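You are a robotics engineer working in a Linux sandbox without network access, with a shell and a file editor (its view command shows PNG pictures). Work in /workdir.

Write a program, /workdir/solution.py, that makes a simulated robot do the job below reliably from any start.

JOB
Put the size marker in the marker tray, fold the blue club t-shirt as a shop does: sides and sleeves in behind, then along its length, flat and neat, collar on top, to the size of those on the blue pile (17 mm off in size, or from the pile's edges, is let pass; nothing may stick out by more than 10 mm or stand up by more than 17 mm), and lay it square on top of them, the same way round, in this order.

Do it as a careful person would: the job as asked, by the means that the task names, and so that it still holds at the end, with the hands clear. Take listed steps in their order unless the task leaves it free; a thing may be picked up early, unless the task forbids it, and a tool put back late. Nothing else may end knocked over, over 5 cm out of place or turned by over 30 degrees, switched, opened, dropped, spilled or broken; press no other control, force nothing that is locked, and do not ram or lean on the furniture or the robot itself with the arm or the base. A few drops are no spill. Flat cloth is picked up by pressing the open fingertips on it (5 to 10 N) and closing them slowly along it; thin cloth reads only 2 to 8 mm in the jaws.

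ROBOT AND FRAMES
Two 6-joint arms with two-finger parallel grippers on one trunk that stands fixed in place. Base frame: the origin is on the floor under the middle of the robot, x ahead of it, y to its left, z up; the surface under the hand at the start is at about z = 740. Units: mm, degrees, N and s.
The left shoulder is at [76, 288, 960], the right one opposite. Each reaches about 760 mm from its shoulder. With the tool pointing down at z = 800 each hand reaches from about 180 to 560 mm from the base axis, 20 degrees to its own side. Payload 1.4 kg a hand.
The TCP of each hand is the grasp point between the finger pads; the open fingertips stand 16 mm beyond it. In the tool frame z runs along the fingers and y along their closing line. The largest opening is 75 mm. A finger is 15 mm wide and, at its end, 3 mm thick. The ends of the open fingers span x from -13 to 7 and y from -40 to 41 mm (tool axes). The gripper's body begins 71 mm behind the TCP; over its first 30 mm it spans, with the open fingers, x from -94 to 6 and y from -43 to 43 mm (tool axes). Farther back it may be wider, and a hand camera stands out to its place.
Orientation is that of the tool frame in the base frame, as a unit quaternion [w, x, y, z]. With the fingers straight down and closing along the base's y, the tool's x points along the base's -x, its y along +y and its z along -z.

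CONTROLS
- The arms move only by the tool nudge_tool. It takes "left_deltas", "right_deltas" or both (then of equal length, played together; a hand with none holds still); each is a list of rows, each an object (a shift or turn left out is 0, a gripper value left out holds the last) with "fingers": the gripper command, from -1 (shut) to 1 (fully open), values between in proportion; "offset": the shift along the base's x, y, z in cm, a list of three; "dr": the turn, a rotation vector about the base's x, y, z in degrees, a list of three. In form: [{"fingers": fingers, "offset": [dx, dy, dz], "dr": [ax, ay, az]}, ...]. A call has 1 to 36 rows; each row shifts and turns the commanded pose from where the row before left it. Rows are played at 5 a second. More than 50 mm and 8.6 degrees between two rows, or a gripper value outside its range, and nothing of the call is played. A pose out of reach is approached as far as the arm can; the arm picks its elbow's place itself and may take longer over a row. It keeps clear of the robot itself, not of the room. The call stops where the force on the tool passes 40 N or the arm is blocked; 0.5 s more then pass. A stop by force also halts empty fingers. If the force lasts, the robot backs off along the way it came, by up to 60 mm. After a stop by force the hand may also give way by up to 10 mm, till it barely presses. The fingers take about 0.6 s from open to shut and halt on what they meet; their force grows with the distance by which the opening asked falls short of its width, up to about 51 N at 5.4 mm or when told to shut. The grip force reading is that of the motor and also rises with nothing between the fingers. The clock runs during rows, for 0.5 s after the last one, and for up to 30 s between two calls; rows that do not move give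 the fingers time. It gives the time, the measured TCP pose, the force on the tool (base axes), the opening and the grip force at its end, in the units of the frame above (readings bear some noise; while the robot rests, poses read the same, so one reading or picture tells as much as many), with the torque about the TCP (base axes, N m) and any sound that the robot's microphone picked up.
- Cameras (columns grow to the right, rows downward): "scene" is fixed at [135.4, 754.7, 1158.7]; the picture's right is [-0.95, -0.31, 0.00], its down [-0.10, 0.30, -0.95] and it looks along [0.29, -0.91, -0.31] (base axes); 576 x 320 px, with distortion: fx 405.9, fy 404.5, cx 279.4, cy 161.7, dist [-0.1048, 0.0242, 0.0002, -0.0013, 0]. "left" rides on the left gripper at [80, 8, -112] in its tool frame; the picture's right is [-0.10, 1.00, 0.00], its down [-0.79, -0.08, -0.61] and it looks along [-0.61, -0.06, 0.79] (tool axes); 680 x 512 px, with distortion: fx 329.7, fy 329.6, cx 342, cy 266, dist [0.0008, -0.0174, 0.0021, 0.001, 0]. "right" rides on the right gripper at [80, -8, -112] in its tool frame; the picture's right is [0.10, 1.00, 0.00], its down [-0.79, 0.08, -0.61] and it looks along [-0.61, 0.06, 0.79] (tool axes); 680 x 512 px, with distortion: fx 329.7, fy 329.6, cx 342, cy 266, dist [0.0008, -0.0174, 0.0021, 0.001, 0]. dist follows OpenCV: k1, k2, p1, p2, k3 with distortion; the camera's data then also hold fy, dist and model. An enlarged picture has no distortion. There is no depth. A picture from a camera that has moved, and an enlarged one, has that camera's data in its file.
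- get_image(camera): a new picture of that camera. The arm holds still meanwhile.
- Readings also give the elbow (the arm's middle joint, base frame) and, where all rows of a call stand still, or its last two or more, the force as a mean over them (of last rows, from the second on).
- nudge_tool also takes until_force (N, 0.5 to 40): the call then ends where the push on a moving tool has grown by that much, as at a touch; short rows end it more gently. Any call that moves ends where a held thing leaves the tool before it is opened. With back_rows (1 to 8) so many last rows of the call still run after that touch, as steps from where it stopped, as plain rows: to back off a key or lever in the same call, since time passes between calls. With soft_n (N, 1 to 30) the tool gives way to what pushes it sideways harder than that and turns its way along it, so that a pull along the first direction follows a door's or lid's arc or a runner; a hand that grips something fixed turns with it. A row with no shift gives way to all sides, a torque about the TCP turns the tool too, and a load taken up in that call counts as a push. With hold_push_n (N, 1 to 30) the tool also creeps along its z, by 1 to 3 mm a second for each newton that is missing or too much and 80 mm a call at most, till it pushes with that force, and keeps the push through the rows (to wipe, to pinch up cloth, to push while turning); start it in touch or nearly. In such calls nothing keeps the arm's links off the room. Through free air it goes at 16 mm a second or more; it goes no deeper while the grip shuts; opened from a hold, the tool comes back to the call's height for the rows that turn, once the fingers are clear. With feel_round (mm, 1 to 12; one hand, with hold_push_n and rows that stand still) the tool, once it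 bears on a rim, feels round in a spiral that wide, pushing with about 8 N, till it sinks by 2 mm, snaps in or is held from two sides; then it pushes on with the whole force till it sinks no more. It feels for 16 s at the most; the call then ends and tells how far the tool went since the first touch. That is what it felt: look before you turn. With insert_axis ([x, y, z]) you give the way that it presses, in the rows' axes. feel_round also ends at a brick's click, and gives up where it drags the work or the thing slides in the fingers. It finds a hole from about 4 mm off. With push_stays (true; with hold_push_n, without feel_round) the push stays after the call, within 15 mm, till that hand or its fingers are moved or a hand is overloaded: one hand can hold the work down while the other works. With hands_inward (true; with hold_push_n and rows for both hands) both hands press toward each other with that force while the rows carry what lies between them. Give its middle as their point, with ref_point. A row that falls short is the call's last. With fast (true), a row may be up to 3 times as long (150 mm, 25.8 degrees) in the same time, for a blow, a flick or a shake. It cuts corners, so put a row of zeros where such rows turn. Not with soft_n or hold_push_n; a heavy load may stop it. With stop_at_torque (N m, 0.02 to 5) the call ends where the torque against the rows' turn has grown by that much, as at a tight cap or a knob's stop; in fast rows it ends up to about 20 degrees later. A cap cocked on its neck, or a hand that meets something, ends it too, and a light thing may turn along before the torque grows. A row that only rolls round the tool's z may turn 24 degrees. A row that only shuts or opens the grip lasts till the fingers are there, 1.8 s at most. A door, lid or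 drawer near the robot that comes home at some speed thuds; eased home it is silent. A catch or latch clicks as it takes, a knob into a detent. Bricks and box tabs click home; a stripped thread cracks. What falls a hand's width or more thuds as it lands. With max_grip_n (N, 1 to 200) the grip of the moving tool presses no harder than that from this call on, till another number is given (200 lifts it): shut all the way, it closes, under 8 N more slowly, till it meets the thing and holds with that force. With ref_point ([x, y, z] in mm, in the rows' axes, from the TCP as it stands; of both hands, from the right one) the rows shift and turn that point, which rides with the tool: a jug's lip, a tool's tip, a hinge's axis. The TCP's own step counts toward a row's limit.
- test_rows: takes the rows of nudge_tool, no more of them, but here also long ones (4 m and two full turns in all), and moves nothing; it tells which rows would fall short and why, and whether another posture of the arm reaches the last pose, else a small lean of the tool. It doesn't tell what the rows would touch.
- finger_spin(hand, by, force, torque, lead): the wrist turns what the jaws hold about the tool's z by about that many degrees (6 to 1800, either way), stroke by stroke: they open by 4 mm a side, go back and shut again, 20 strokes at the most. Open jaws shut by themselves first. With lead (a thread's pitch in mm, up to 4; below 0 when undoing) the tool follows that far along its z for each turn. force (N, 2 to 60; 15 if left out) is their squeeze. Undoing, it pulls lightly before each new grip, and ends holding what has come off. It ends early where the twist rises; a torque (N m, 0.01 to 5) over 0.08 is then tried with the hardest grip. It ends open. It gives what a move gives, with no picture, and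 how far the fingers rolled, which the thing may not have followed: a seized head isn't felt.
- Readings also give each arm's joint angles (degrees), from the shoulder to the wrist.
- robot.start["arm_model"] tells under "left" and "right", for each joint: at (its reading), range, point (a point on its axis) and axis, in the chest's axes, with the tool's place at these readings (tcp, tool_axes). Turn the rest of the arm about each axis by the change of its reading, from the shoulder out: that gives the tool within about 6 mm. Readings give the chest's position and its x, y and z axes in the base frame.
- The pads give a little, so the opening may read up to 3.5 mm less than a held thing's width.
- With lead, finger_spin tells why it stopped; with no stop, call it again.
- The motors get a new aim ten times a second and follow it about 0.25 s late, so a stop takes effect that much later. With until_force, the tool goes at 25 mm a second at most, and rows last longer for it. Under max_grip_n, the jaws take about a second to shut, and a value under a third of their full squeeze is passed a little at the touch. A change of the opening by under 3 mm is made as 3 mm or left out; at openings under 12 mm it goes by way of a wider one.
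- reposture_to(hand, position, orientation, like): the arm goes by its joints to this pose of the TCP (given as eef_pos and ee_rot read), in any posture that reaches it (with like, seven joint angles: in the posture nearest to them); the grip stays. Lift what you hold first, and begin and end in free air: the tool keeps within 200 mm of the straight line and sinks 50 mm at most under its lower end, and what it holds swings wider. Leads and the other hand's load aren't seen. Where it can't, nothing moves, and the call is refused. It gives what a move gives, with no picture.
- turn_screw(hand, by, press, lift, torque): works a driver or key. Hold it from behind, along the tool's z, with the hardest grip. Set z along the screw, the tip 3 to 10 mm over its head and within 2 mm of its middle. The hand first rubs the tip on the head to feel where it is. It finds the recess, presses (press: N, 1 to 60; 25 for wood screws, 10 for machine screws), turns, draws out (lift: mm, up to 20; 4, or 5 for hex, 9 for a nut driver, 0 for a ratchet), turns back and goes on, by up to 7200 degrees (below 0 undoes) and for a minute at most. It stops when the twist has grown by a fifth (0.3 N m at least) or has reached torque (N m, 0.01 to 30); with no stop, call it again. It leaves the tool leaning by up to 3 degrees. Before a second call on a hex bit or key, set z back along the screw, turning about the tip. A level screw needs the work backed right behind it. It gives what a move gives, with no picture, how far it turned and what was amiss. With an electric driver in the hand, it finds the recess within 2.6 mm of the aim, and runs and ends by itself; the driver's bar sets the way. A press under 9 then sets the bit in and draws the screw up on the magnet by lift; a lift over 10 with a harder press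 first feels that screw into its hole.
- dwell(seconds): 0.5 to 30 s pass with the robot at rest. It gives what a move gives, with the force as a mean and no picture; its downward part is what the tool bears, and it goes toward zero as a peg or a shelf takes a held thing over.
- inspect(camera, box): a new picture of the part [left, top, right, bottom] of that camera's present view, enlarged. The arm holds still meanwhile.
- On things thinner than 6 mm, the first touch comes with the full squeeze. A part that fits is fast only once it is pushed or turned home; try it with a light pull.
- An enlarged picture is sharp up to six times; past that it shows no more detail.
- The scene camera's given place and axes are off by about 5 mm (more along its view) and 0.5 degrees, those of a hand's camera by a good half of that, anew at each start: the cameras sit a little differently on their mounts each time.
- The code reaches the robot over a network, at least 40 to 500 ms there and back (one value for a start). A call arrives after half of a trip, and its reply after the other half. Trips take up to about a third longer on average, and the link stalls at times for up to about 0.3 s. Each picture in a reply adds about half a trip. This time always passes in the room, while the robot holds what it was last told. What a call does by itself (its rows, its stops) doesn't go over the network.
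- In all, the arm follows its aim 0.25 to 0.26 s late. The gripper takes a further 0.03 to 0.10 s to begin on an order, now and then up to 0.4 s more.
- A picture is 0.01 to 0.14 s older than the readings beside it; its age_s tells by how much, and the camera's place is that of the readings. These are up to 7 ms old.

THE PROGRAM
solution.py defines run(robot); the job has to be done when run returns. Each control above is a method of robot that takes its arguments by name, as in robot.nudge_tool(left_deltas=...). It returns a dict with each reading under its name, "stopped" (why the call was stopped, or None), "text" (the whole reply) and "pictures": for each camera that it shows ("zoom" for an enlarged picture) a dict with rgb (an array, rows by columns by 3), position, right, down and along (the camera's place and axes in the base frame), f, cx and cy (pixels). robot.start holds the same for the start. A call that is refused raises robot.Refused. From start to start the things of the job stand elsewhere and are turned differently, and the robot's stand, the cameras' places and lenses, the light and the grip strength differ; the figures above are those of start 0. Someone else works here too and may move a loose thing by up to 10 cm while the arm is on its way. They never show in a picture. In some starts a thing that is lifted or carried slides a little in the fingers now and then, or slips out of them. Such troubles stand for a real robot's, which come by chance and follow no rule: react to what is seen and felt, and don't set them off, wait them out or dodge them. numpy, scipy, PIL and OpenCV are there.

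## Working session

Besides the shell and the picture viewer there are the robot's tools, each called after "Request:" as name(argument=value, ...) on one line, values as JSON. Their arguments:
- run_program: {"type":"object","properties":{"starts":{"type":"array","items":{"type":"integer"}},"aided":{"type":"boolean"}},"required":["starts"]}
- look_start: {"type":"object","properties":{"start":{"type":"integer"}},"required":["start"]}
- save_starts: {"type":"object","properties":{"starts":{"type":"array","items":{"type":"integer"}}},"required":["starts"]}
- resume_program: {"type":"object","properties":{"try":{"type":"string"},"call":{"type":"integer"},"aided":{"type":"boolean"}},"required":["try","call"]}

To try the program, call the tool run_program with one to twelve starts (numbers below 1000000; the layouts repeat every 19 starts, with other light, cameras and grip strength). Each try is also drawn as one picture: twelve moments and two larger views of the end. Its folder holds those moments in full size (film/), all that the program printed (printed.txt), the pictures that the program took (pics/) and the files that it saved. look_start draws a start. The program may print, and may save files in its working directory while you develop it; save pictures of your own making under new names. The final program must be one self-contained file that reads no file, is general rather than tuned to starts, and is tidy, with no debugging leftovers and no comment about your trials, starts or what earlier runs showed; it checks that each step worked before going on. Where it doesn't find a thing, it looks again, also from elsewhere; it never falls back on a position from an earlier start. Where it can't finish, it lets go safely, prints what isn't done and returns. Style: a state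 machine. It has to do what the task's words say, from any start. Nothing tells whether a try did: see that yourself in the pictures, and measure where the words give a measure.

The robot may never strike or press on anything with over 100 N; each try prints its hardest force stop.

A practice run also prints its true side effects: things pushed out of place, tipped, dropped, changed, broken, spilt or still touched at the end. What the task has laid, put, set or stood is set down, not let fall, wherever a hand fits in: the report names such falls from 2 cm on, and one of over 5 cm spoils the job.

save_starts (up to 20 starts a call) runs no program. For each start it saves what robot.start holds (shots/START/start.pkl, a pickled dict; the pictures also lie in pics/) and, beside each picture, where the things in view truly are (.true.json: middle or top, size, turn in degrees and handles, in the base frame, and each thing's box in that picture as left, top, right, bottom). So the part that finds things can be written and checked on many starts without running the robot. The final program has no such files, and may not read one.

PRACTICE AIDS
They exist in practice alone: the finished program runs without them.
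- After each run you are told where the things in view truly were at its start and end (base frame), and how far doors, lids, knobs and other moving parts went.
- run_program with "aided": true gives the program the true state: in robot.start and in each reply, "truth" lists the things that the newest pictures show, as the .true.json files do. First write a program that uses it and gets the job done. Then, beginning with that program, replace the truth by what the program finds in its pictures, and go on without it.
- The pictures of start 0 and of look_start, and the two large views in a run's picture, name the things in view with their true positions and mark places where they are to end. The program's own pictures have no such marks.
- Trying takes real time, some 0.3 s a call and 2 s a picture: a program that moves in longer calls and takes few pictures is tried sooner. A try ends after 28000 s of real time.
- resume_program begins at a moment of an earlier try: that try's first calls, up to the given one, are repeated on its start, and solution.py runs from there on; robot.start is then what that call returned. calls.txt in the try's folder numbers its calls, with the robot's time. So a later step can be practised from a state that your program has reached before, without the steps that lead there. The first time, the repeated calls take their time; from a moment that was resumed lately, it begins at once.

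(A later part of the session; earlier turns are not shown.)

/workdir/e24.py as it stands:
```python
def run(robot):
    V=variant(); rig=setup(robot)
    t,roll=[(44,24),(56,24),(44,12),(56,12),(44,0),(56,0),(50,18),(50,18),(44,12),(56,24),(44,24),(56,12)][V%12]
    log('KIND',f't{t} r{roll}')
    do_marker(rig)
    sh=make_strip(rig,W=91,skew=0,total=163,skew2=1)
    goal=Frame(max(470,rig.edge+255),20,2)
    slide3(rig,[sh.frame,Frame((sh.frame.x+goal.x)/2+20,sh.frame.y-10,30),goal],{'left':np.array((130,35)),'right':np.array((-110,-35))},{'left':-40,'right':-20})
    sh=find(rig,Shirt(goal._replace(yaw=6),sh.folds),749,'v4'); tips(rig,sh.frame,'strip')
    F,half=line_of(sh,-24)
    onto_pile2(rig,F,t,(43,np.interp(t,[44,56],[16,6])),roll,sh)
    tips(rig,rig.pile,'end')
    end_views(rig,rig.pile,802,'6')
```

View /workdir/tmp/a.png

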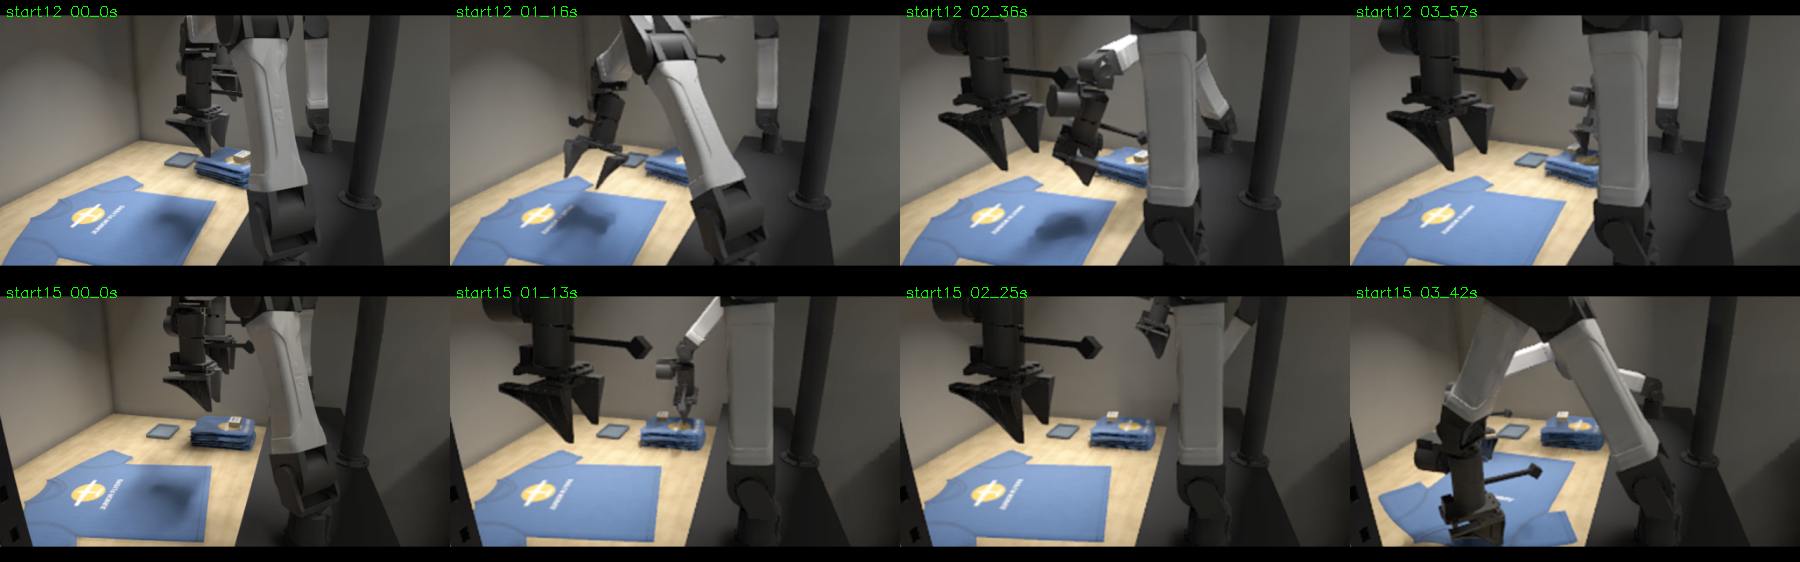

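```bash
cd /workdir && wc -c core.py part2.py devkit.py ops*.py e24.py && cat core.py
```

```text
25495 core.py
 4526 part2.py
 6831 devkit.py
 2609 ops1.py
 2952 ops10.py
 3094 ops11.py
 7619 ops2.py
 6479 ops3.py
 2389 ops4.py
 4046 ops5.py
 4959 ops6.py
 4164 ops7.py
 3835 ops8.py
 2682 ops9.py
  721 e24.py
82401 total
from collections import namedtuple

import cv2
import numpy as np
from scipy.ndimage import map_coordinates
from scipy.spatial import cKDTree
from scipy.spatial.transform import Rotation

UP = np.array([0.0, 0.0, 1.0])
HANDS = ("left", "right")
TABLE_Z = 740.0
CLOTH_Z = 743.0

# Half the outline of the shirt lying flat, as (toward the collar, to the left) from its middle, and its printed disc.
HEM = -226.0
HALF_OUTLINE = np.array([(HEM, 0), (HEM, 166.5), (38, 166.6), (22.6, 203.7), (113.4, 260.9), (124.5, 252.9),
                         (157.2, 197.3), (181, 153.1), (203.4, 96.9), (214.9, 68.2), (227.3, 54.2),
                         (216.1, 36.1), (210.9, 0)])
OUTLINE = np.vstack([HALF_OUTLINE, (HALF_OUTLINE * [1, -1])[-2:0:-1]])
DISC_ALONG, DISC_RADIUS = 83.8, 42.3


class Trouble(Exception):
    """A step that could not be done."""


# ---------------------------------------------------------------- geometry

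Pose = namedtuple("Pose", "tip axes")  # the point between the fingertips, and the tool's axes as columns
TIP = np.array([-2.0, 0.0, 16.0])      # that point in the tool frame


def cross(a, b):
    return np.array([a[1] * b[2] - a[2] * b[1], a[2] * b[0] - a[0] * b[2], a[0] * b[1] - a[1] * b[0]])


def turn(degrees):
    return cv2.Rodrigues(np.radians(np.asarray(degrees, float)))[0]


def turn_between(first, second):
    return np.degrees(Rotation.from_matrix(second @ first.T).as_rotvec())


def toward(degrees):
    return np.array([np.cos(np.radians(degrees)), np.sin(np.radians(degrees)), 0.0])


def bearing(vector):
    return np.degrees(np.arctan2(vector[1], vector[0]))


def wrapped(degrees):
    return (degrees + 180) % 360 - 180


def tool_axes(facing, lean=0.0, heading=0.0):
    """Fingers down and closing across `facing`, then leant so that they point out toward `heading`."""
    return turn(lean * toward(heading - 90)) @ turn(facing * UP) @ np.diag([-1.0, 1.0, -1.0])


def blend(first, second, share):
    return Pose(first.tip + share * (second.tip - first.tip),
                turn(share * turn_between(first.axes, second.axes)) @ first.axes)


class Frame(namedtuple("Frame", "x y yaw")):
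    """A place and a heading on the table."""

    def at(self, along, across, z=CLOTH_Z):
        return np.array([self.x, self.y, z]) + along * toward(self.yaw) + across * toward(self.yaw + 90)

    def moved(self, along, across=0.0, yaw=0.0):
        return Frame(*self.at(along, across)[:2], self.yaw + yaw)

    def local(self, points):
        return (np.asarray(points)[..., :2] - [self.x, self.y]) @ turn(self.yaw * UP)[:2, :2]

    def world(self, points):
        return np.asarray(points) @ turn(self.yaw * UP)[:2, :2].T + [self.x, self.y]


# ---------------------------------------------------------------- the arms

class Arm:
    """Kinematics of one arm, with a model of how its true pose differs from its readings."""

    UPPER, FORE, WRIST, HAND, SIDE, ELBOW_BEND = 264.0, 252.24, 74.0, 166.3, 44.0, 13.76
    LIMITS = np.array([(-110, 110), (-88, 118), (5, 146), (-88, 88), (2, 178), (-118, 118)])
    SAG, PLAY = np.array([0.04, -0.02, 0.37, 0.65]), np.array([0.0, 0.0, 0.12, 0.15])
    PIVOT = np.array([400.0, 0.0, 800.0])
    # Errors: six joint zeros, shift and turn of the mount, shift and turn of the hand camera.
    USUAL = np.array([0, 0, 0, 0, 0, 0, 4, 0, 4, 0, -1.1, 0, 0, 0, 0, 0, 0, 0.0])
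    SPREAD = np.array([0.4, 0.7, 1, 4, 2.5, 3, 12, 5, 5, 0.35, 0.5, 0.35, 2.8, 2, 4, 0.3, 0.3, 0.2])
    # Balls that cover the gripper and its camera: x, y, z in the tool frame, radius.
    BALLS = np.array([(80, 0, -112, 20), (40, 0, -125, 12), (-8, 28, -82, 20), (-8, -28, -82, 20),
                      (-80, 28, -86, 18), (-80, -28, -86, 18), (-44, 28, -86, 18), (-44, -28, -86, 18),
                      (-80, 0, -86, 18), (-45, 0, -50, 22), (-18, 0, -25, 18), (-3, 0, 6, 10)], float)

    def __init__(self, base):
        self.base = np.array(base, float)
        self.errors = self.USUAL.copy()

    def chain(self, joints):
        """Shoulder, elbow, both wrist points, the arm plane's normal, the wrist's yaw axis and the tool's pose."""
        swing, shoulder, elbow, pitch, yaw, roll = np.radians(joints)
        out = np.array([np.cos(swing), np.sin(swing), 0.0])
        normal = cross(UP, out)
        upper, fore, link = (np.sin(a) * out + np.cos(a) * UP for a in (
            shoulder, shoulder + np.pi - elbow - np.radians(self.ELBOW_BEND), shoulder + np.pi - elbow + pitch))
        points = self.base + np.cumsum([20 * out, self.UPPER * upper, self.FORE * fore, self.WRIST * link], axis=0)
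        pivot = cross(normal, link)
        z = np.sin(yaw) * link - np.cos(yaw) * normal
        x = np.cos(roll) * pivot + np.sin(roll) * cross(z, pivot)
        axes = np.array([x, cross(z, x), z]).T
        return points, normal, pivot, Pose(points[3] + self.HAND * z + self.SIDE * x + axes @ TIP, axes)

    def joints(self, pose):
        """Joint angles for a pose as read, and the degrees to spare at the tightest joint."""
        x, _, z = pose.axes.T
        wrist = pose.tip - pose.axes @ TIP - self.HAND * z - self.SIDE * x - self.base
        swing = np.arctan2(wrist[1], wrist[0])
        out = np.array([np.cos(swing), np.sin(swing), 0.0])
        normal = cross(UP, out)
        dip = np.arctan2(-z[2], z @ out)
        link = np.cos(dip) * out - np.sin(dip) * UP
        radius, height = (wrist - self.WRIST * link) @ out - 20, wrist[2] - self.WRIST * link[2]
        wanted = np.hypot(radius, height)
< truncated lines 193-284 >
....red + 12)
        self.clear = np.ones(self.red.shape, np.uint8)
        for points in hidden or []:
            cv2.fillConvexPoly(self.clear, cv2.convexHull(self.project(points, np.inf).astype(np.int32)), 0)
        self.clear = cv2.erode(self.clear, np.ones((17, 17), np.uint8))

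    def project(self, points, widest=2.2):
        x, y, z = np.moveaxis((np.asarray(points, float) - self.centre) @ self.axes, -1, 0)
        x, y = x / np.maximum(z, 1), y / np.maximum(z, 1)
        square = np.minimum(x * x + y * y, 2.2)
        outside = (z <= 1) | (x * x + y * y > widest)
        k1, k2, p1, p2, k3 = self.distortion
        radial = 1 + square * (k1 + square * (k2 + square * k3))
        x, y = (x * radial + 2 * p1 * x * y + p2 * (square + 2 * x * x),
                y * radial + 2 * p2 * x * y + p1 * (square + 2 * y * y))
        pixels = np.stack([x, y], -1) * np.diag(self.lens)[:2] + self.lens[:2, 2]
        pixels[outside] = -1e4
        return pixels

    def rays(self, pixels):
        flat = cv2.undistortPoints(np.asarray(pixels, float).reshape(-1, 1, 2), self.lens, self.distortion)[:, 0]
        return np.c_[flat, np.ones(len(flat))]

    def on_plane(self, pixels, z):
        return hit_plane(self.centre, self.rays(pixels) @ self.axes.T, z)

    def sample(self, image, points):
        """The values of an image at a grid of points in the room; 0 outside the picture."""
        pixels = self.project(points).astype(np.float32)
        return cv2.remap(image, pixels[..., 0], pixels[..., 1], cv2.INTER_LINEAR)

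    def cloth_or_table(self, points):
        """1 where a point shows blue cloth, -1 where it shows wood, 0 where it shows neither."""
        kind = (self.blueness > 0.16).astype(np.float32) - (self.blueness < -0.16)
        return self.sample(kind * self.clear, points)

    def cloth_edges(self):
        """Pixels where blue cloth borders on wood or yellow print, and the directions out of the cloth there."""
        mask = cv2.morphologyEx((self.blueness > 0.1).astype(np.uint8), cv2.MORPH_OPEN, np.ones((3, 3)))
        contours = [c[:, 0].astype(float) for c in cv2.findContours(mask, cv2.RETR_LIST, cv2.CHAIN_APPROX_NONE)[0]
                    if len(c) >= 60]
        if not contours:
            return np.zeros((0, 2)), np.zeros((0, 2))
        pixels = np.vstack([c[::2] for c in contours])
        normals = np.vstack([(np.roll(c, -3, 0) - np.roll(c, 3, 0))[::2, ::-1] * [-1, 1] for c in contours])
        normals /= np.linalg.norm(normals, axis=1)[:, None] + 1e-9
        across = (pixels[:, None] + np.arange(-5, 5.1, 0.5)[:, None] * normals[:, None])[..., ::-1].transpose(2, 0, 1)
        blueness, red = (map_coordinates(image, across, order=1, mode="nearest") for image in (self.blueness, self.red))
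        good = ((blueness[:, 0] > 0.18) & (blueness[:, -1] < -0.14) & (red[:, -1] > 1.4 * red[:, 0])
                & (map_coordinates(self.clear, across, order=0).min(axis=1) > 0))
        outside = np.clip((red - red[:, :1]) / (red[:, -1:] - red[:, :1] + 1e-6), 0, 1).sum(axis=1)
        return (pixels + (5.25 - 0.5 * outside)[:, None] * normals)[good], normals[good]


def edges_on(view, z):
    """The cloth's edges in a view as points at height z, with their outward normals."""
    pixels, normals = view.cloth_edges()
    if not len(pixels):
        return np.zeros((0, 2)), np.zeros((0, 2))
    points = view.on_plane(pixels, z)[:, :2]
    along = view.on_plane(pixels + normals[:, ::-1] * [1, -1], z)[:, :2] - points
    normals = along[:, ::-1] * [1, -1]
    return points, normals / (np.linalg.norm(normals, axis=1)[:, None] + 1e-9)


def hit_plane(centre, directions, z):
    return centre + directions * ((z - centre[2]) / np.minimum(directions[:, 2], -1e-3))[:, None]


def grid_on(frame, along, across, z):
    """Points of a level grid: rows run along the frame, columns across it."""
    flat = frame.world(np.stack(np.meshgrid(along, across, indexing="ij"), -1))
    return np.dstack([flat, np.full(flat.shape[:2], z)])


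def gripper_hulls(opening):
    """Convex parts of the gripper that its own camera sees, in the tool frame."""
    half = opening / 2
    finger = np.array([(4, half, 16), (4, half + 3, 16), (-8, half, 16), (10, half + 24, -66), (10, half, -66),
                       (8, half + 16, -45), (-40, half, -10), (-90, half, -66), (-20, half + 24, -75)])
    body = np.array([(x, y, z) for x in (14, -60) for y in (-46, 46) for z in (-66, -90)], float)
    return [finger, finger * [1, -1, 1], body]


# ---------------------------------------------------------------- the flat shirt as a measure

Shirt = namedtuple("Shirt", "frame folds")  # each fold: the bearing of its outward normal, its distance from the middle


def visible_edges(folds=()):
    """Points on the edges that the shirt shows from above, their outward normals, and the fold they lie on or -1."""
    corners = [(corner, -1) for corner in OUTLINE]
    for index, (angle, distance) in enumerate(folds):
        kept = []
        for (start, owner), (end, _) in zip(corners, corners[1:] + corners[:1]):
            before, after = start @ toward(angle)[:2] - distance, end @ toward(angle)[:2] - distance
            if before <= 0:
                kept.append((start, owner))
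            if (before <= 0) != (after <= 0):
                kept.append((start + before / (before - after) * (end - start), index if before <= 0 else owner))
        corners = kept
    ring = np.array([toward(angle)[:2] for angle in range(0, 360, 2)])
    points, normals, owners = [[DISC_ALONG, 0] + DISC_RADIUS * ring], [-ring], [np.full(len(ring), -1)]
    for (start, owner), (end, _) in zip(corners, corners[1:] + corners[:1]):
        length = np.linalg.norm(end - start) + 1e-9
        shares = np.arange(0.75, length, 1.5) / length
        points.append(start + shares[:, None] * (end - start))
        normals.append(np.tile((end - start)[::-1] * [-1, 1] / length, (len(shares), 1)))
        owners.append(np.full(len(shares), owner))
    return np.vstack(points), np.vstack(normals), np.concatenate(owners)


EDGE_POINTS, EDGE_NORMALS, _ = visible_edges()
EDGE_TREE = cKDTree(EDGE_POINTS)


def match_shirt(views, cell=8.0):
    """Where the flat shirt best explains the blue and the wood in these views, and how much of it does."""
    xs, ys = np.arange(0, 1100, cell), np.arange(-800, 800, cell)
    grid = grid_on(Frame(0, 0, 0), xs, ys, CLOTH_Z)
    seen = np.clip(sum(view.cloth_or_table(grid) for view in views), -1, 1)
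    half = int(340 / cell)
    best = (-np.inf, None)
    for yaw in range(-180, 180, 5):
        shape = np.zeros((2 * half + 1,) * 2, np.uint8)
        cv2.fillPoly(shape, [np.round(Frame(0, 0, yaw).world(OUTLINE)[:, ::-1] / cell + half).astype(int)], 1)
        kernel = 2.0 * shape - cv2.dilate(shape, cv2.getStructuringElement(cv2.MORPH_ELLIPSE, (11, 11)))
        score = cv2.filter2D(seen, -1, kernel / np.abs(kernel).sum(), borderType=cv2.BORDER_CONSTANT)
        row, column = np.unravel_index(score.argmax(), score.shape)
        if score[row, column] > best[0]:
            best = (score[row, column], Frame(xs[row], ys[column], yaw))
    return best[1], best[0]


Fix = namedtuple("Fix", "centre axes weights share")


def fix_camera(view, shirt):
    """The camera's pose in the shirt's frame, from the outline, with weights that tell how well each part is known."""
    pixels, normals = view.cloth_edges()
    if len(pixels) < 150:
        return None
    rays = [view.rays(pixels + step) for step in ((0, 0), (1, 0), (0, 1), normals)]
    start_centre, start_axes = np.r_[shirt.local(view.centre), view.centre[2]], turn(-shirt.yaw * UP) @ view.axes

    def cast(change, directions):
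        return hit_plane(start_centre + change[:3], directions @ (turn(change[3:] / 5) @ start_axes).T, CLOTH_Z)[:, :2]

    change = np.zeros(6)
    for reach in (40, 30, 20, 14, 10, 7, 5, 4, 3, 2, 1.5, 1, 1):
        points, beside, below, outward = (cast(change, directions) for directions in rays)
        distance, nearest = EDGE_TREE.query(points)
        normal = EDGE_NORMALS[nearest]
        per_pixel = np.hypot(((beside - points) * normal).sum(1), ((below - points) * normal).sum(1)) + 1e-6
        miss = ((points - EDGE_POINTS[nearest]) * normal).sum(1) / per_pixel
        far = np.maximum(np.abs(miss), (distance - 2) / per_pixel / 2)
        weight = (distance < 120) * (np.abs(((outward - points) * normal).sum(1)) > 0.7 * per_pixel)
        weight = weight / (1 + (far / reach) ** 2) ** 2
        slopes = np.stack([((cast(change + step, rays[0]) - points) * normal).sum(1) / per_pixel / 0.1
                           for step in 0.1 * np.eye(6)], 1)
        information = slopes.T @ (slopes * weight[:, None])
        damping = np.eye(6) * 3 * (reach / 22) ** 2
        change -= np.linalg.solve(information + damping, slopes.T @ (weight * miss) + damping @ change)
    if (far < 1.5).sum() < 150:
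        return None
    doubt = 6 * np.linalg.inv(information + 1e-6 * np.eye(6)) + 0.25 * np.eye(6)
    return Fix(start_centre + change[:3], turn(change[3:] / 5) @ start_axes,
               np.linalg.cholesky(np.linalg.inv(doubt)).T, (far < 1.5).mean())


def least_squares(residuals, start, rounds=6, step=0.01):
    """Gauss-Newton on residuals(x), which gives robustly weighted groups and a plain prior."""
    x = np.array(start, float)
    for done in range(rounds):
        groups, prior = residuals(x)
        size = np.sqrt((groups ** 2).mean(axis=1))
        weight = 1 / np.sqrt(1 + (size / (2 * max(np.median(size), 1))) ** 4)[:, None] if done else 1.0
        now = np.r_[(groups * weight).ravel(), prior]
        slopes = np.stack([(np.r_[(g * weight).ravel(), p] - now) / step
                           for g, p in (residuals(x + d) for d in step * np.eye(len(x)))], 1)
        x -= np.linalg.lstsq(slopes, now, rcond=None)[0]
    return x, np.sqrt((residuals(x)[0] ** 2).mean(axis=1))


# ---------------------------------------------------------------- the robot

class Rig:
    """Moves the hands to true poses and takes pictures with true camera poses."""

    def __init__(self, robot):
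        self.robot, self.state = robot, robot.start
        self.arms = {"left": Arm((60, 300, 960)), "right": Arm((60, -300, 960))}

    def reading(self, hand):
        w, x, y, z = self.state[hand + "_ee_rot"]
        axes = Rotation.from_quat([x, y, z, w]).as_matrix()
        return Pose(np.array(self.state[hand + "_eef_pos"], float) + axes @ TIP, axes)

    def pose(self, hand):
        return self.arms[hand].true_pose(self.reading(hand))

    def opening(self, hand):
        return self.state[hand + "_gripper_width"]

    def play(self, rows, **options):
        """Plays rows for one or both hands; tells whether they all ran."""
        for first in range(0, len(next(iter(rows.values()))), 36):
            self.state = self.robot.nudge_tool(
                **{hand + "_deltas": rows[hand][first:first + 36] for hand in rows}, **options)
            if self.state["stopped"]:
                return False
        return True

    def rows_along(self, ways, step):
        """Rows that take each hand through its list of true poses, side by side."""
        rows = {hand: [] for hand in ways}
        at = {hand: self.pose(hand) for hand in ways}
        read = {hand: self.reading(hand) for hand in ways}
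        for goals in zip(*ways.values()):
            goals = dict(zip(ways, goals))
            count = int(max(max(np.linalg.norm(goals[hand].tip - at[hand].tip) / step,
                                np.linalg.norm(turn_between(at[hand].axes, goals[hand].axes)) / 7)
                            for hand in ways)) + 1
            for hand in ways:
                for share in np.arange(1, count + 1) / count:
                    then = self.arms[hand].reading_for(blend(at[hand], goals[hand], share))
                    shift = (then.tip - then.axes @ TIP) - (read[hand].tip - read[hand].axes @ TIP)
                    twist = turn_between(read[hand].axes, then.axes)
                    cut = min(1.0, 49 / (np.linalg.norm(shift) + 1e-9), 8.5 / (np.linalg.norm(twist) + 1e-9))
                    rows[hand].append({"offset": list(cut * shift / 10), "dr": list(cut * twist)})
                    read[hand] = blend(read[hand], then, cut)
            at = goals
        return rows

    def move(self, ways, step=40.0, openings=None, **options):
        ways = {hand: way if isinstance(way, list) else [way] for hand, way in ways.items()}
        rows = self.rows_along(ways, step)
        for hand, opening in (openings or {}).items():
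            rows[hand][0]["fingers"] = finger_command(opening)
        return self.play(rows, **options)

    def settle(self, goals, within=1.5):
        for _ in range(3):
            off = {hand: goal for hand, goal in goals.items() if np.linalg.norm(goal.tip - self.pose(hand).tip) > within}
            if not off:
                return
            self.move(off)

    def look(self, camera):
        picture = self.robot.get_image(camera=camera)["pictures"][camera]
        return View(picture) if camera == "scene" else self.hand_view(camera, picture)

    def hand_view(self, hand, picture):
        reading, arm = self.reading(hand), self.arms[hand]
        view = View(picture, [reading.tip + (hull - TIP) @ reading.axes.T for hull in gripper_hulls(self.opening(hand))])
        joints = arm.joints(reading)[0]
        view.hand, view.joints = hand, joints + arm.droop(joints)
        view.mount = reading.axes.T @ (view.centre - reading.tip), reading.axes.T @ view.axes
        view.centre, view.axes = self.camera(view, arm.errors)
        return view

    def camera(self, view, errors):
        pose = self.arms[view.hand].placed(view.joints, errors)
        return pose.tip + pose.axes @ (view.mount[0] + errors[12:15]), pose.axes @ turn(errors[15:18]) @ view.mount[1]

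    def calibrate(self, sightings, shirt):
        """Fits both arms' errors and the shirt's place to (view, fix) pairs; gives the place and each pair's misfit."""
        usual, spread = np.tile(Arm.USUAL, 2), np.tile(Arm.SPREAD, 2)

        def residuals(x):
            frame, errors = Frame(*x[:3]), dict(zip(HANDS, x[3:].reshape(2, -1)))
            back, groups = turn(-frame.yaw * UP), []
            for view, fix in sightings:
                centre, axes = self.camera(view, errors[view.hand])
                twist = np.degrees(cv2.Rodrigues(fix.axes @ (back @ axes).T)[0].ravel())
                groups.append(fix.weights @ np.r_[fix.centre - np.r_[frame.local(centre), centre[2]], 5 * twist])
            return np.array(groups), (x[3:] - usual) / spread

        x, misfit = least_squares(residuals, np.r_[shirt, self.arms["left"].errors, self.arms["right"].errors])
        for hand, errors in zip(HANDS, x[3:].reshape(2, -1)):
            self.arms[hand].errors = errors
        return Frame(*x[:3]), misfit


def finger_command(opening):
    return float(np.clip(opening / 37.5 - 1, -1, 1))
```

```bash
cd /workdir && cat part2.py && cat devkit.py && cat e24.py && cat mk.sh
```

```text
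# ---------------------------------------------------------------- surveying

# Looks at the flat shirt for the left hand, mirrored for the right one:
# mm short of its middle, mm aside, height, degrees of spin, least lean and sideways tilt.
SURVEY = [(100, 60, 1000, 0, 6, 25), (0, 75, 880, 80, 0, 0), (150, -60, 875, 20, 16, 25), (100, 0, 875, -60, 0, 25),
          (150, 75, 875, -60, 16, -25), (0, 0, 930, 0, 0, -25)]


def survey_pose(arm, middle, short, aside, height, spin, lean, tilt):
    mirror, way = np.sign(arm.base[1]), bearing(middle - arm.base)
    radius = np.clip(np.linalg.norm((middle - arm.base)[:2]) - short, 330, 440)
    tip = arm.base * [1, 1, 0] + radius * toward(way) + mirror * aside * toward(way + 90) + height * UP
    return Pose(tip, turn(mirror * tilt * toward(way)) @ arm.reaching(tip, way + mirror * spin, lean, spare=14).axes)


def rest_pose(arm):
    tip = arm.base * [1, 1, 0] + [270, 0, 1000]
    return arm.reaching(tip, 0)


def sight(view, shirt):
    """The camera fixed on the flat shirt's outline, or None."""
    fix = fix_camera(view, shirt)
    if fix is None or fix.share < 0.7:
        other = fix_camera(view, match_shirt([view])[0])
        if other is not None and (fix is None or other.share > fix.share):
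            fix = other
    return fix if fix is not None and fix.share > 0.55 else None


def survey(rig):
    pictures = rig.state["pictures"]
    views = [rig.hand_view(hand, pictures[hand]) for hand in HANDS]
    shirt, score = match_shirt(views + [View(pictures["scene"])])
    sightings = [(view, fix) for view in views if (fix := sight(view, shirt))]
    if sightings:
        shirt, _ = rig.calibrate(sightings, shirt)
    for hand, other in (HANDS, HANDS[::-1]):
        rig.move({other: rest_pose(rig.arms[other])}, openings={other: 75})
        for look in SURVEY:
            rig.move({hand: survey_pose(rig.arms[hand], shirt.at(0, 0), *look)}, openings={hand: 75})
            view = rig.look(hand)
            views.append(view)
            if fix := sight(view, shirt):
                sightings.append((view, fix))
                shirt, misfit = rig.calibrate(sightings, shirt)
            log("survey", hand, fix and round(fix.share, 2), np.array(shirt))
    log("misfit", misfit)
    for view in views:
        view.centre, view.axes = rig.camera(view, rig.arms[view.hand].errors)
    return shirt, views


def watch_pose(arm, target, facing=0.0, height=1020.0):
    """A pose from which the hand camera has the target in the free part of its picture."""
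    best = (-np.inf, None)
    for lean in sorted(range(-32, 50, 4), key=abs):
        axes = tool_axes(facing, lean, facing)
        camera_height = height + (axes @ ([80, 0, -112] - TIP))[2] - target[2]
        camera = target - camera_height * np.tan(np.radians(19 + lean)) * toward(facing) + camera_height * UP
        pose = Pose(camera - axes @ ([80, 0, -112] - TIP), axes)
        spare = arm.solve(pose)[1]
        if spare > 10:
            return pose
        best = max(best, (spare, pose), key=lambda item: item[0])
    return best[1]


def fit_shirt(edges, shirt, doubt=(100, 100, 30), fold_doubt=(10, 40)):
    """Moves the shirt and its folds onto the edges seen; also gives each edge point's distance from the result."""
    points, normals = edges
    frame, folds = shirt.frame, np.array(shirt.folds, float).reshape(-1, 2)
    prior = 12 / np.r_[doubt, np.tile(fold_doubt, len(folds))]
    moved = np.zeros(len(prior))
    for reach in (30, 20, 14, 10, 7, 5, 4, 3, 3):
        model, outward, owners = visible_edges(folds)
        local = frame.local(points)
        tree = cKDTree(np.c_[model, 20 * outward])
        distance, nearest = tree.query(np.c_[local, 20 * normals @ turn(frame.yaw * UP)[:2, :2]])
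        normal, offset = outward[nearest], local - model[nearest]
        weight = (distance < 4 * reach + 10) / (1 + (offset ** 2).sum(1) / reach ** 2)
        slopes = np.c_[normal, np.radians(local[:, 0] * normal[:, 1] - local[:, 1] * normal[:, 0])]
        for index in range(len(folds)):
            slopes = np.c_[slopes, (owners[nearest] == index)[:, None] * np.c_[slopes[:, 2], np.ones(len(local))]]
        step = np.linalg.lstsq(np.vstack([slopes * weight[:, None], np.diag(prior)]),
                               np.r_[(offset * normal).sum(1) * weight, -prior * moved], rcond=None)[0]
        moved += step
        frame, folds = frame.moved(*step[:3]), folds + step[3:].reshape(-1, 2)
    return Shirt(frame, folds), np.linalg.norm(offset, axis=1)

# ---------------------------------------------------------------- dev only
import time, pickle, os
np.set_printoptions(precision=1, suppress=True, linewidth=200)
_log = open('log.txt', 'a')
def log(*a):
    _log.write(' '.join(str(x) for x in a) + '\n'); _log.flush()
def truth(r, name):
    return ([o for o in r.get('truth') or [] if o['name'] == name] + [None])[0]
def shirt_truth(sh):
    c=np.array(sh['own_corners'])[:,:2]; v=(c[0]-c[1])+(c[3]-c[2]); return Frame(*c.mean(0),bearing(v)-90).moved(226-173.5)
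class Spy:
    def __init__(s, r): s.r = r; s.start = r.start; s.Refused = r.Refused; s.n = 0; s.m = ''; s.tag = ''; s.rig=None; s.seen={}
    def __getattr__(s, k):
        def f(**kw):
            t = time.time(); r = getattr(s.r, k)(**kw); s.n += 1
            for o in r.get('truth') or []: s.seen[o['name']]=o
            if 'left_eef_pos' in r:
                msg = f"{s.n} [{s.tag}] t={r['time_s']} rt={time.time()-t:.0f} {(r['stopped'] or '')[:70]}"
                old=s.rig.state; s.rig.state=r
                for h in HANDS:
                    if h + '_deltas' in kw: msg += f" | {h[0]} {s.rig.pose(h).tip} F{np.round(r[h+'_ft_force']).astype(int)} w{r[h+'_gripper_width']} g{r[h+'_grip_force']}"
                s.rig.state=old
                log(msg)
                for l in r['text'].split('\n'):
                    if not (l.startswith(('left_', 'right_', 'chest', 'time_s', 'stopped in')) or 'allow a turn' in l or 'stops so far' in l): log('     !', l[:170])
            o = truth(r, 'blue club t-shirt')
            if o:
                m = '   truth ' + ' '.join(f"{k}={np.array(v).astype(int).tolist() if k!='lies_open' else v}" for k, v in o.items() if k not in ('name', 'corners', 'box'))
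                if m != s.m: log(m)
                s.m = m
            return r
        return f
def begin(robot):
    spy = Spy(robot); rig = Rig(spy); spy.rig = rig
    if 'left_eef_pos' not in robot.start: rig.state = spy.dwell(seconds=0.5)
    return rig
def key(rig):
    p = rig.robot.r.get_image(camera='scene')['pictures']['scene']
    return '/workdir/tmp/state_%d_%d_%d.pkl' % tuple(int(round(x * 10)) for x in p['position'])
def calibrated(rig):
    k = rig.key = key(rig)
    if os.path.exists(k):
        d = pickle.load(open(k, 'rb')); shirt = Frame(*d['shirt']).moved(226)
        for h in HANDS: rig.arms[h].errors = d[h]
    else:
        shirt, views = survey(rig)
        pickle.dump(dict(shirt=tuple(shirt.moved(-226)), **{h: rig.arms[h].errors for h in HANDS}), open(k, 'wb'))
    for h in HANDS: log(h, rig.arms[h].errors)
    o = truth(rig.robot.start, 'blue club t-shirt')
    log('shirt', np.array(shirt), o and np.array(shirt) - shirt_truth(o))
    return shirt
def check(rig, ways, n=5):
    at = {h: rig.pose(h) for h in HANDS}; m = [999] * 4
    ways = {h: w if isinstance(w, list) else [w] for h, w in ways.items()}
    for goals in zip(*ways.values()):
        goals = {**at, **dict(zip(ways, goals))}
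        for t in np.arange(1, n + 1) / n:
            P = {h: blend(at[h], goals[h], t) for h in HANDS}; B = {h: rig.arms[h].balls(P[h]) for h in HANDS}
            m = np.minimum(m, [rig.arms[h].solve(P[h])[1] for h in HANDS] + [gap_between(*B.values()), min(gap_to_stand(b) for b in B.values())])
        at = goals
    return m
def go(rig, tag, ways, **kw):
    rig.robot.tag = tag; m = check(rig, ways)
    if (m < [2, 2, 25, 15]).any(): log('   tight', tag, m)
    return rig.move(ways, **kw)
def plan_view(views, frame=Frame(0, 0, 0), xr=(150, 850), yr=(-500, 500), z=746, s=1.0):
    G = grid_on(frame, np.arange(xr[1], xr[0], -s), np.arange(yr[1], yr[0], -s), z); out = np.zeros(G.shape, np.float32); W = np.zeros(G.shape[:2], np.float32) + 1e-9
    for v in views:
        d = v.centre - G; w = (d[..., 2] / np.linalg.norm(d, axis=2)) ** 12 * v.sample(cv2.erode(v.clear, np.ones((3, 3)), borderValue=0).astype(np.float32), G)
        out += v.sample(v.rgb, G) * w[..., None]; W += w
    im = (255 * (out / W[..., None] / 255) ** .7).astype(np.uint8)
    for x in range(-1000, 1000, 100):
        if xr[0] < x <= xr[1]: r = int((xr[1] - x) / s); im[r, ::4] = 255; cv2.putText(im, str(x), (2, r - 2), 0, 0.4, (255, 0, 0), 1)
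        if yr[0] < x <= yr[1]: c = int((yr[1] - x) / s); im[::4, c] = 255; cv2.putText(im, str(x), (c + 2, 12), 0, 0.4, (255, 0, 0), 1)
    return im
def overview(rig, middle, name=None, apart=125, facing=22):
    ways = {h: watch_pose(rig.arms[h], np.array([middle[0], middle[1] + m * (apart-55), 745.]), -m * facing) for h, m in zip(HANDS, (1, -1))}
    go(rig, 'look', ways, openings={h: 75 for h in HANDS})
    views = [rig.look(h) for h in HANDS]
    if name: cv2.imwrite(name + '.png', plan_view(views, xr=(150, 750), yr=(int(middle[1]) - 350, int(middle[1]) + 350))[..., ::-1])
    return views
HEMS=[(273,130),(199,141),(180,131),(254,152),(284,60),(198,173),(248,86),(246,115),(208,-145),(270,134),(236,49),(261,35),(295,79),(220,49),(302,13),(279,53),(246,162),(242,65),(240,80)]
TRAYS=[(555,-275),(555,-275),(505,-275),(555,-325),(605,-375),(505,-275),(505,-275),(555,-325),(505,-525),(555,-325),(555,-325),(555,-325),(555,-325),(505,-325),(605,-375),(555,-325),(555,-275),(555,-325),(555,-325)]
def layout(shirt):
    shirt=shirt.moved(-226)
    return int(np.argmin([np.hypot(shirt.x-x,shirt.y-y) for x,y in HEMS]))
def lifted(pose, dz): return Pose(pose.tip + dz * UP, pose.axes)
def on_table(pose): return lifted(pose, 6 * abs(pose.axes[2, 0]))
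def zoom(rig, p, half=60):
    v = rig.sv = getattr(rig, 'sv', None) or rig.look('scene'); u = v.project(np.array([p]))[0]
    x, y = np.clip(u[0], half, 576 - half), np.clip(u[1], half * .56, 320 - half * .56)
    rig.robot.inspect(camera='scene', box=[int(x - half), int(y - half * .55), int(x + half), int(y + half * .55)])
def each(f): return {h: f(h, m) for h, m in zip(HANDS, (1, -1))}
def run_ways(rig, tag, ws, **kw): return go(rig, tag, {h: [w[h] for w in ws] for h in ws[0]}, **kw)
def descend(rig, poses, widths, last=3):
    run_ways(rig, 'above', [eased(rig, {h: lifted(p, z) for h, p in poses.items()}) for z in (70, 24)], openings=widths)
    go(rig, 'near', {h: lifted(p, last) for h, p in poses.items()}, step=12)
    log('    aim', *[(poses[h].tip, rig.pose(h).tip - poses[h].tip) for h in poses])
STILL = {'offset': [0, 0, 0]}
def pinch(rig, widths, push=7, n=4, wait=6, axis=False):
    rows = {h: [STILL] * wait + [{'fingers': finger_command(w)} for w in np.linspace(widths[h], 0, n + 1)[1:]] for h in widths}
    rig.robot.tag = f'pinch {widths} push{push} n{n} wait{wait}'
    rig.play(rows, hold_push_n=push, **({'insert_axis': [0, 0, -1]} if axis else {}))
def variant():
    for k in range(100):
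        try: os.close(os.open('/workdir/tmp/claim_%d' % k, os.O_CREAT | os.O_EXCL)); log('VARIANT', k); return k
        except FileExistsError: pass
def run(robot):
    V=variant(); rig=setup(robot)
    t,roll=[(44,24),(56,24),(44,12),(56,12),(44,0),(56,0),(50,18),(50,18),(44,12),(56,24),(44,24),(56,12)][V%12]
    log('KIND',f't{t} r{roll}')
    do_marker(rig)
    sh=make_strip(rig,W=91,skew=0,total=163,skew2=1)
    goal=Frame(max(470,rig.edge+255),20,2)
    slide3(rig,[sh.frame,Frame((sh.frame.x+goal.x)/2+20,sh.frame.y-10,30),goal],{'left':np.array((130,35)),'right':np.array((-110,-35))},{'left':-40,'right':-20})
    sh=find(rig,Shirt(goal._replace(yaw=6),sh.folds),749,'v4'); tips(rig,sh.frame,'strip')
    F,half=line_of(sh,-24)
    onto_pile2(rig,F,t,(43,np.interp(t,[44,56],[16,6])),roll,sh)
    tips(rig,rig.pile,'end')
    end_views(rig,rig.pile,802,'6')
#!/bin/bash
rm -f tmp/claim_*; cat core.py part2.py devkit.py "$@" > solution.py
```

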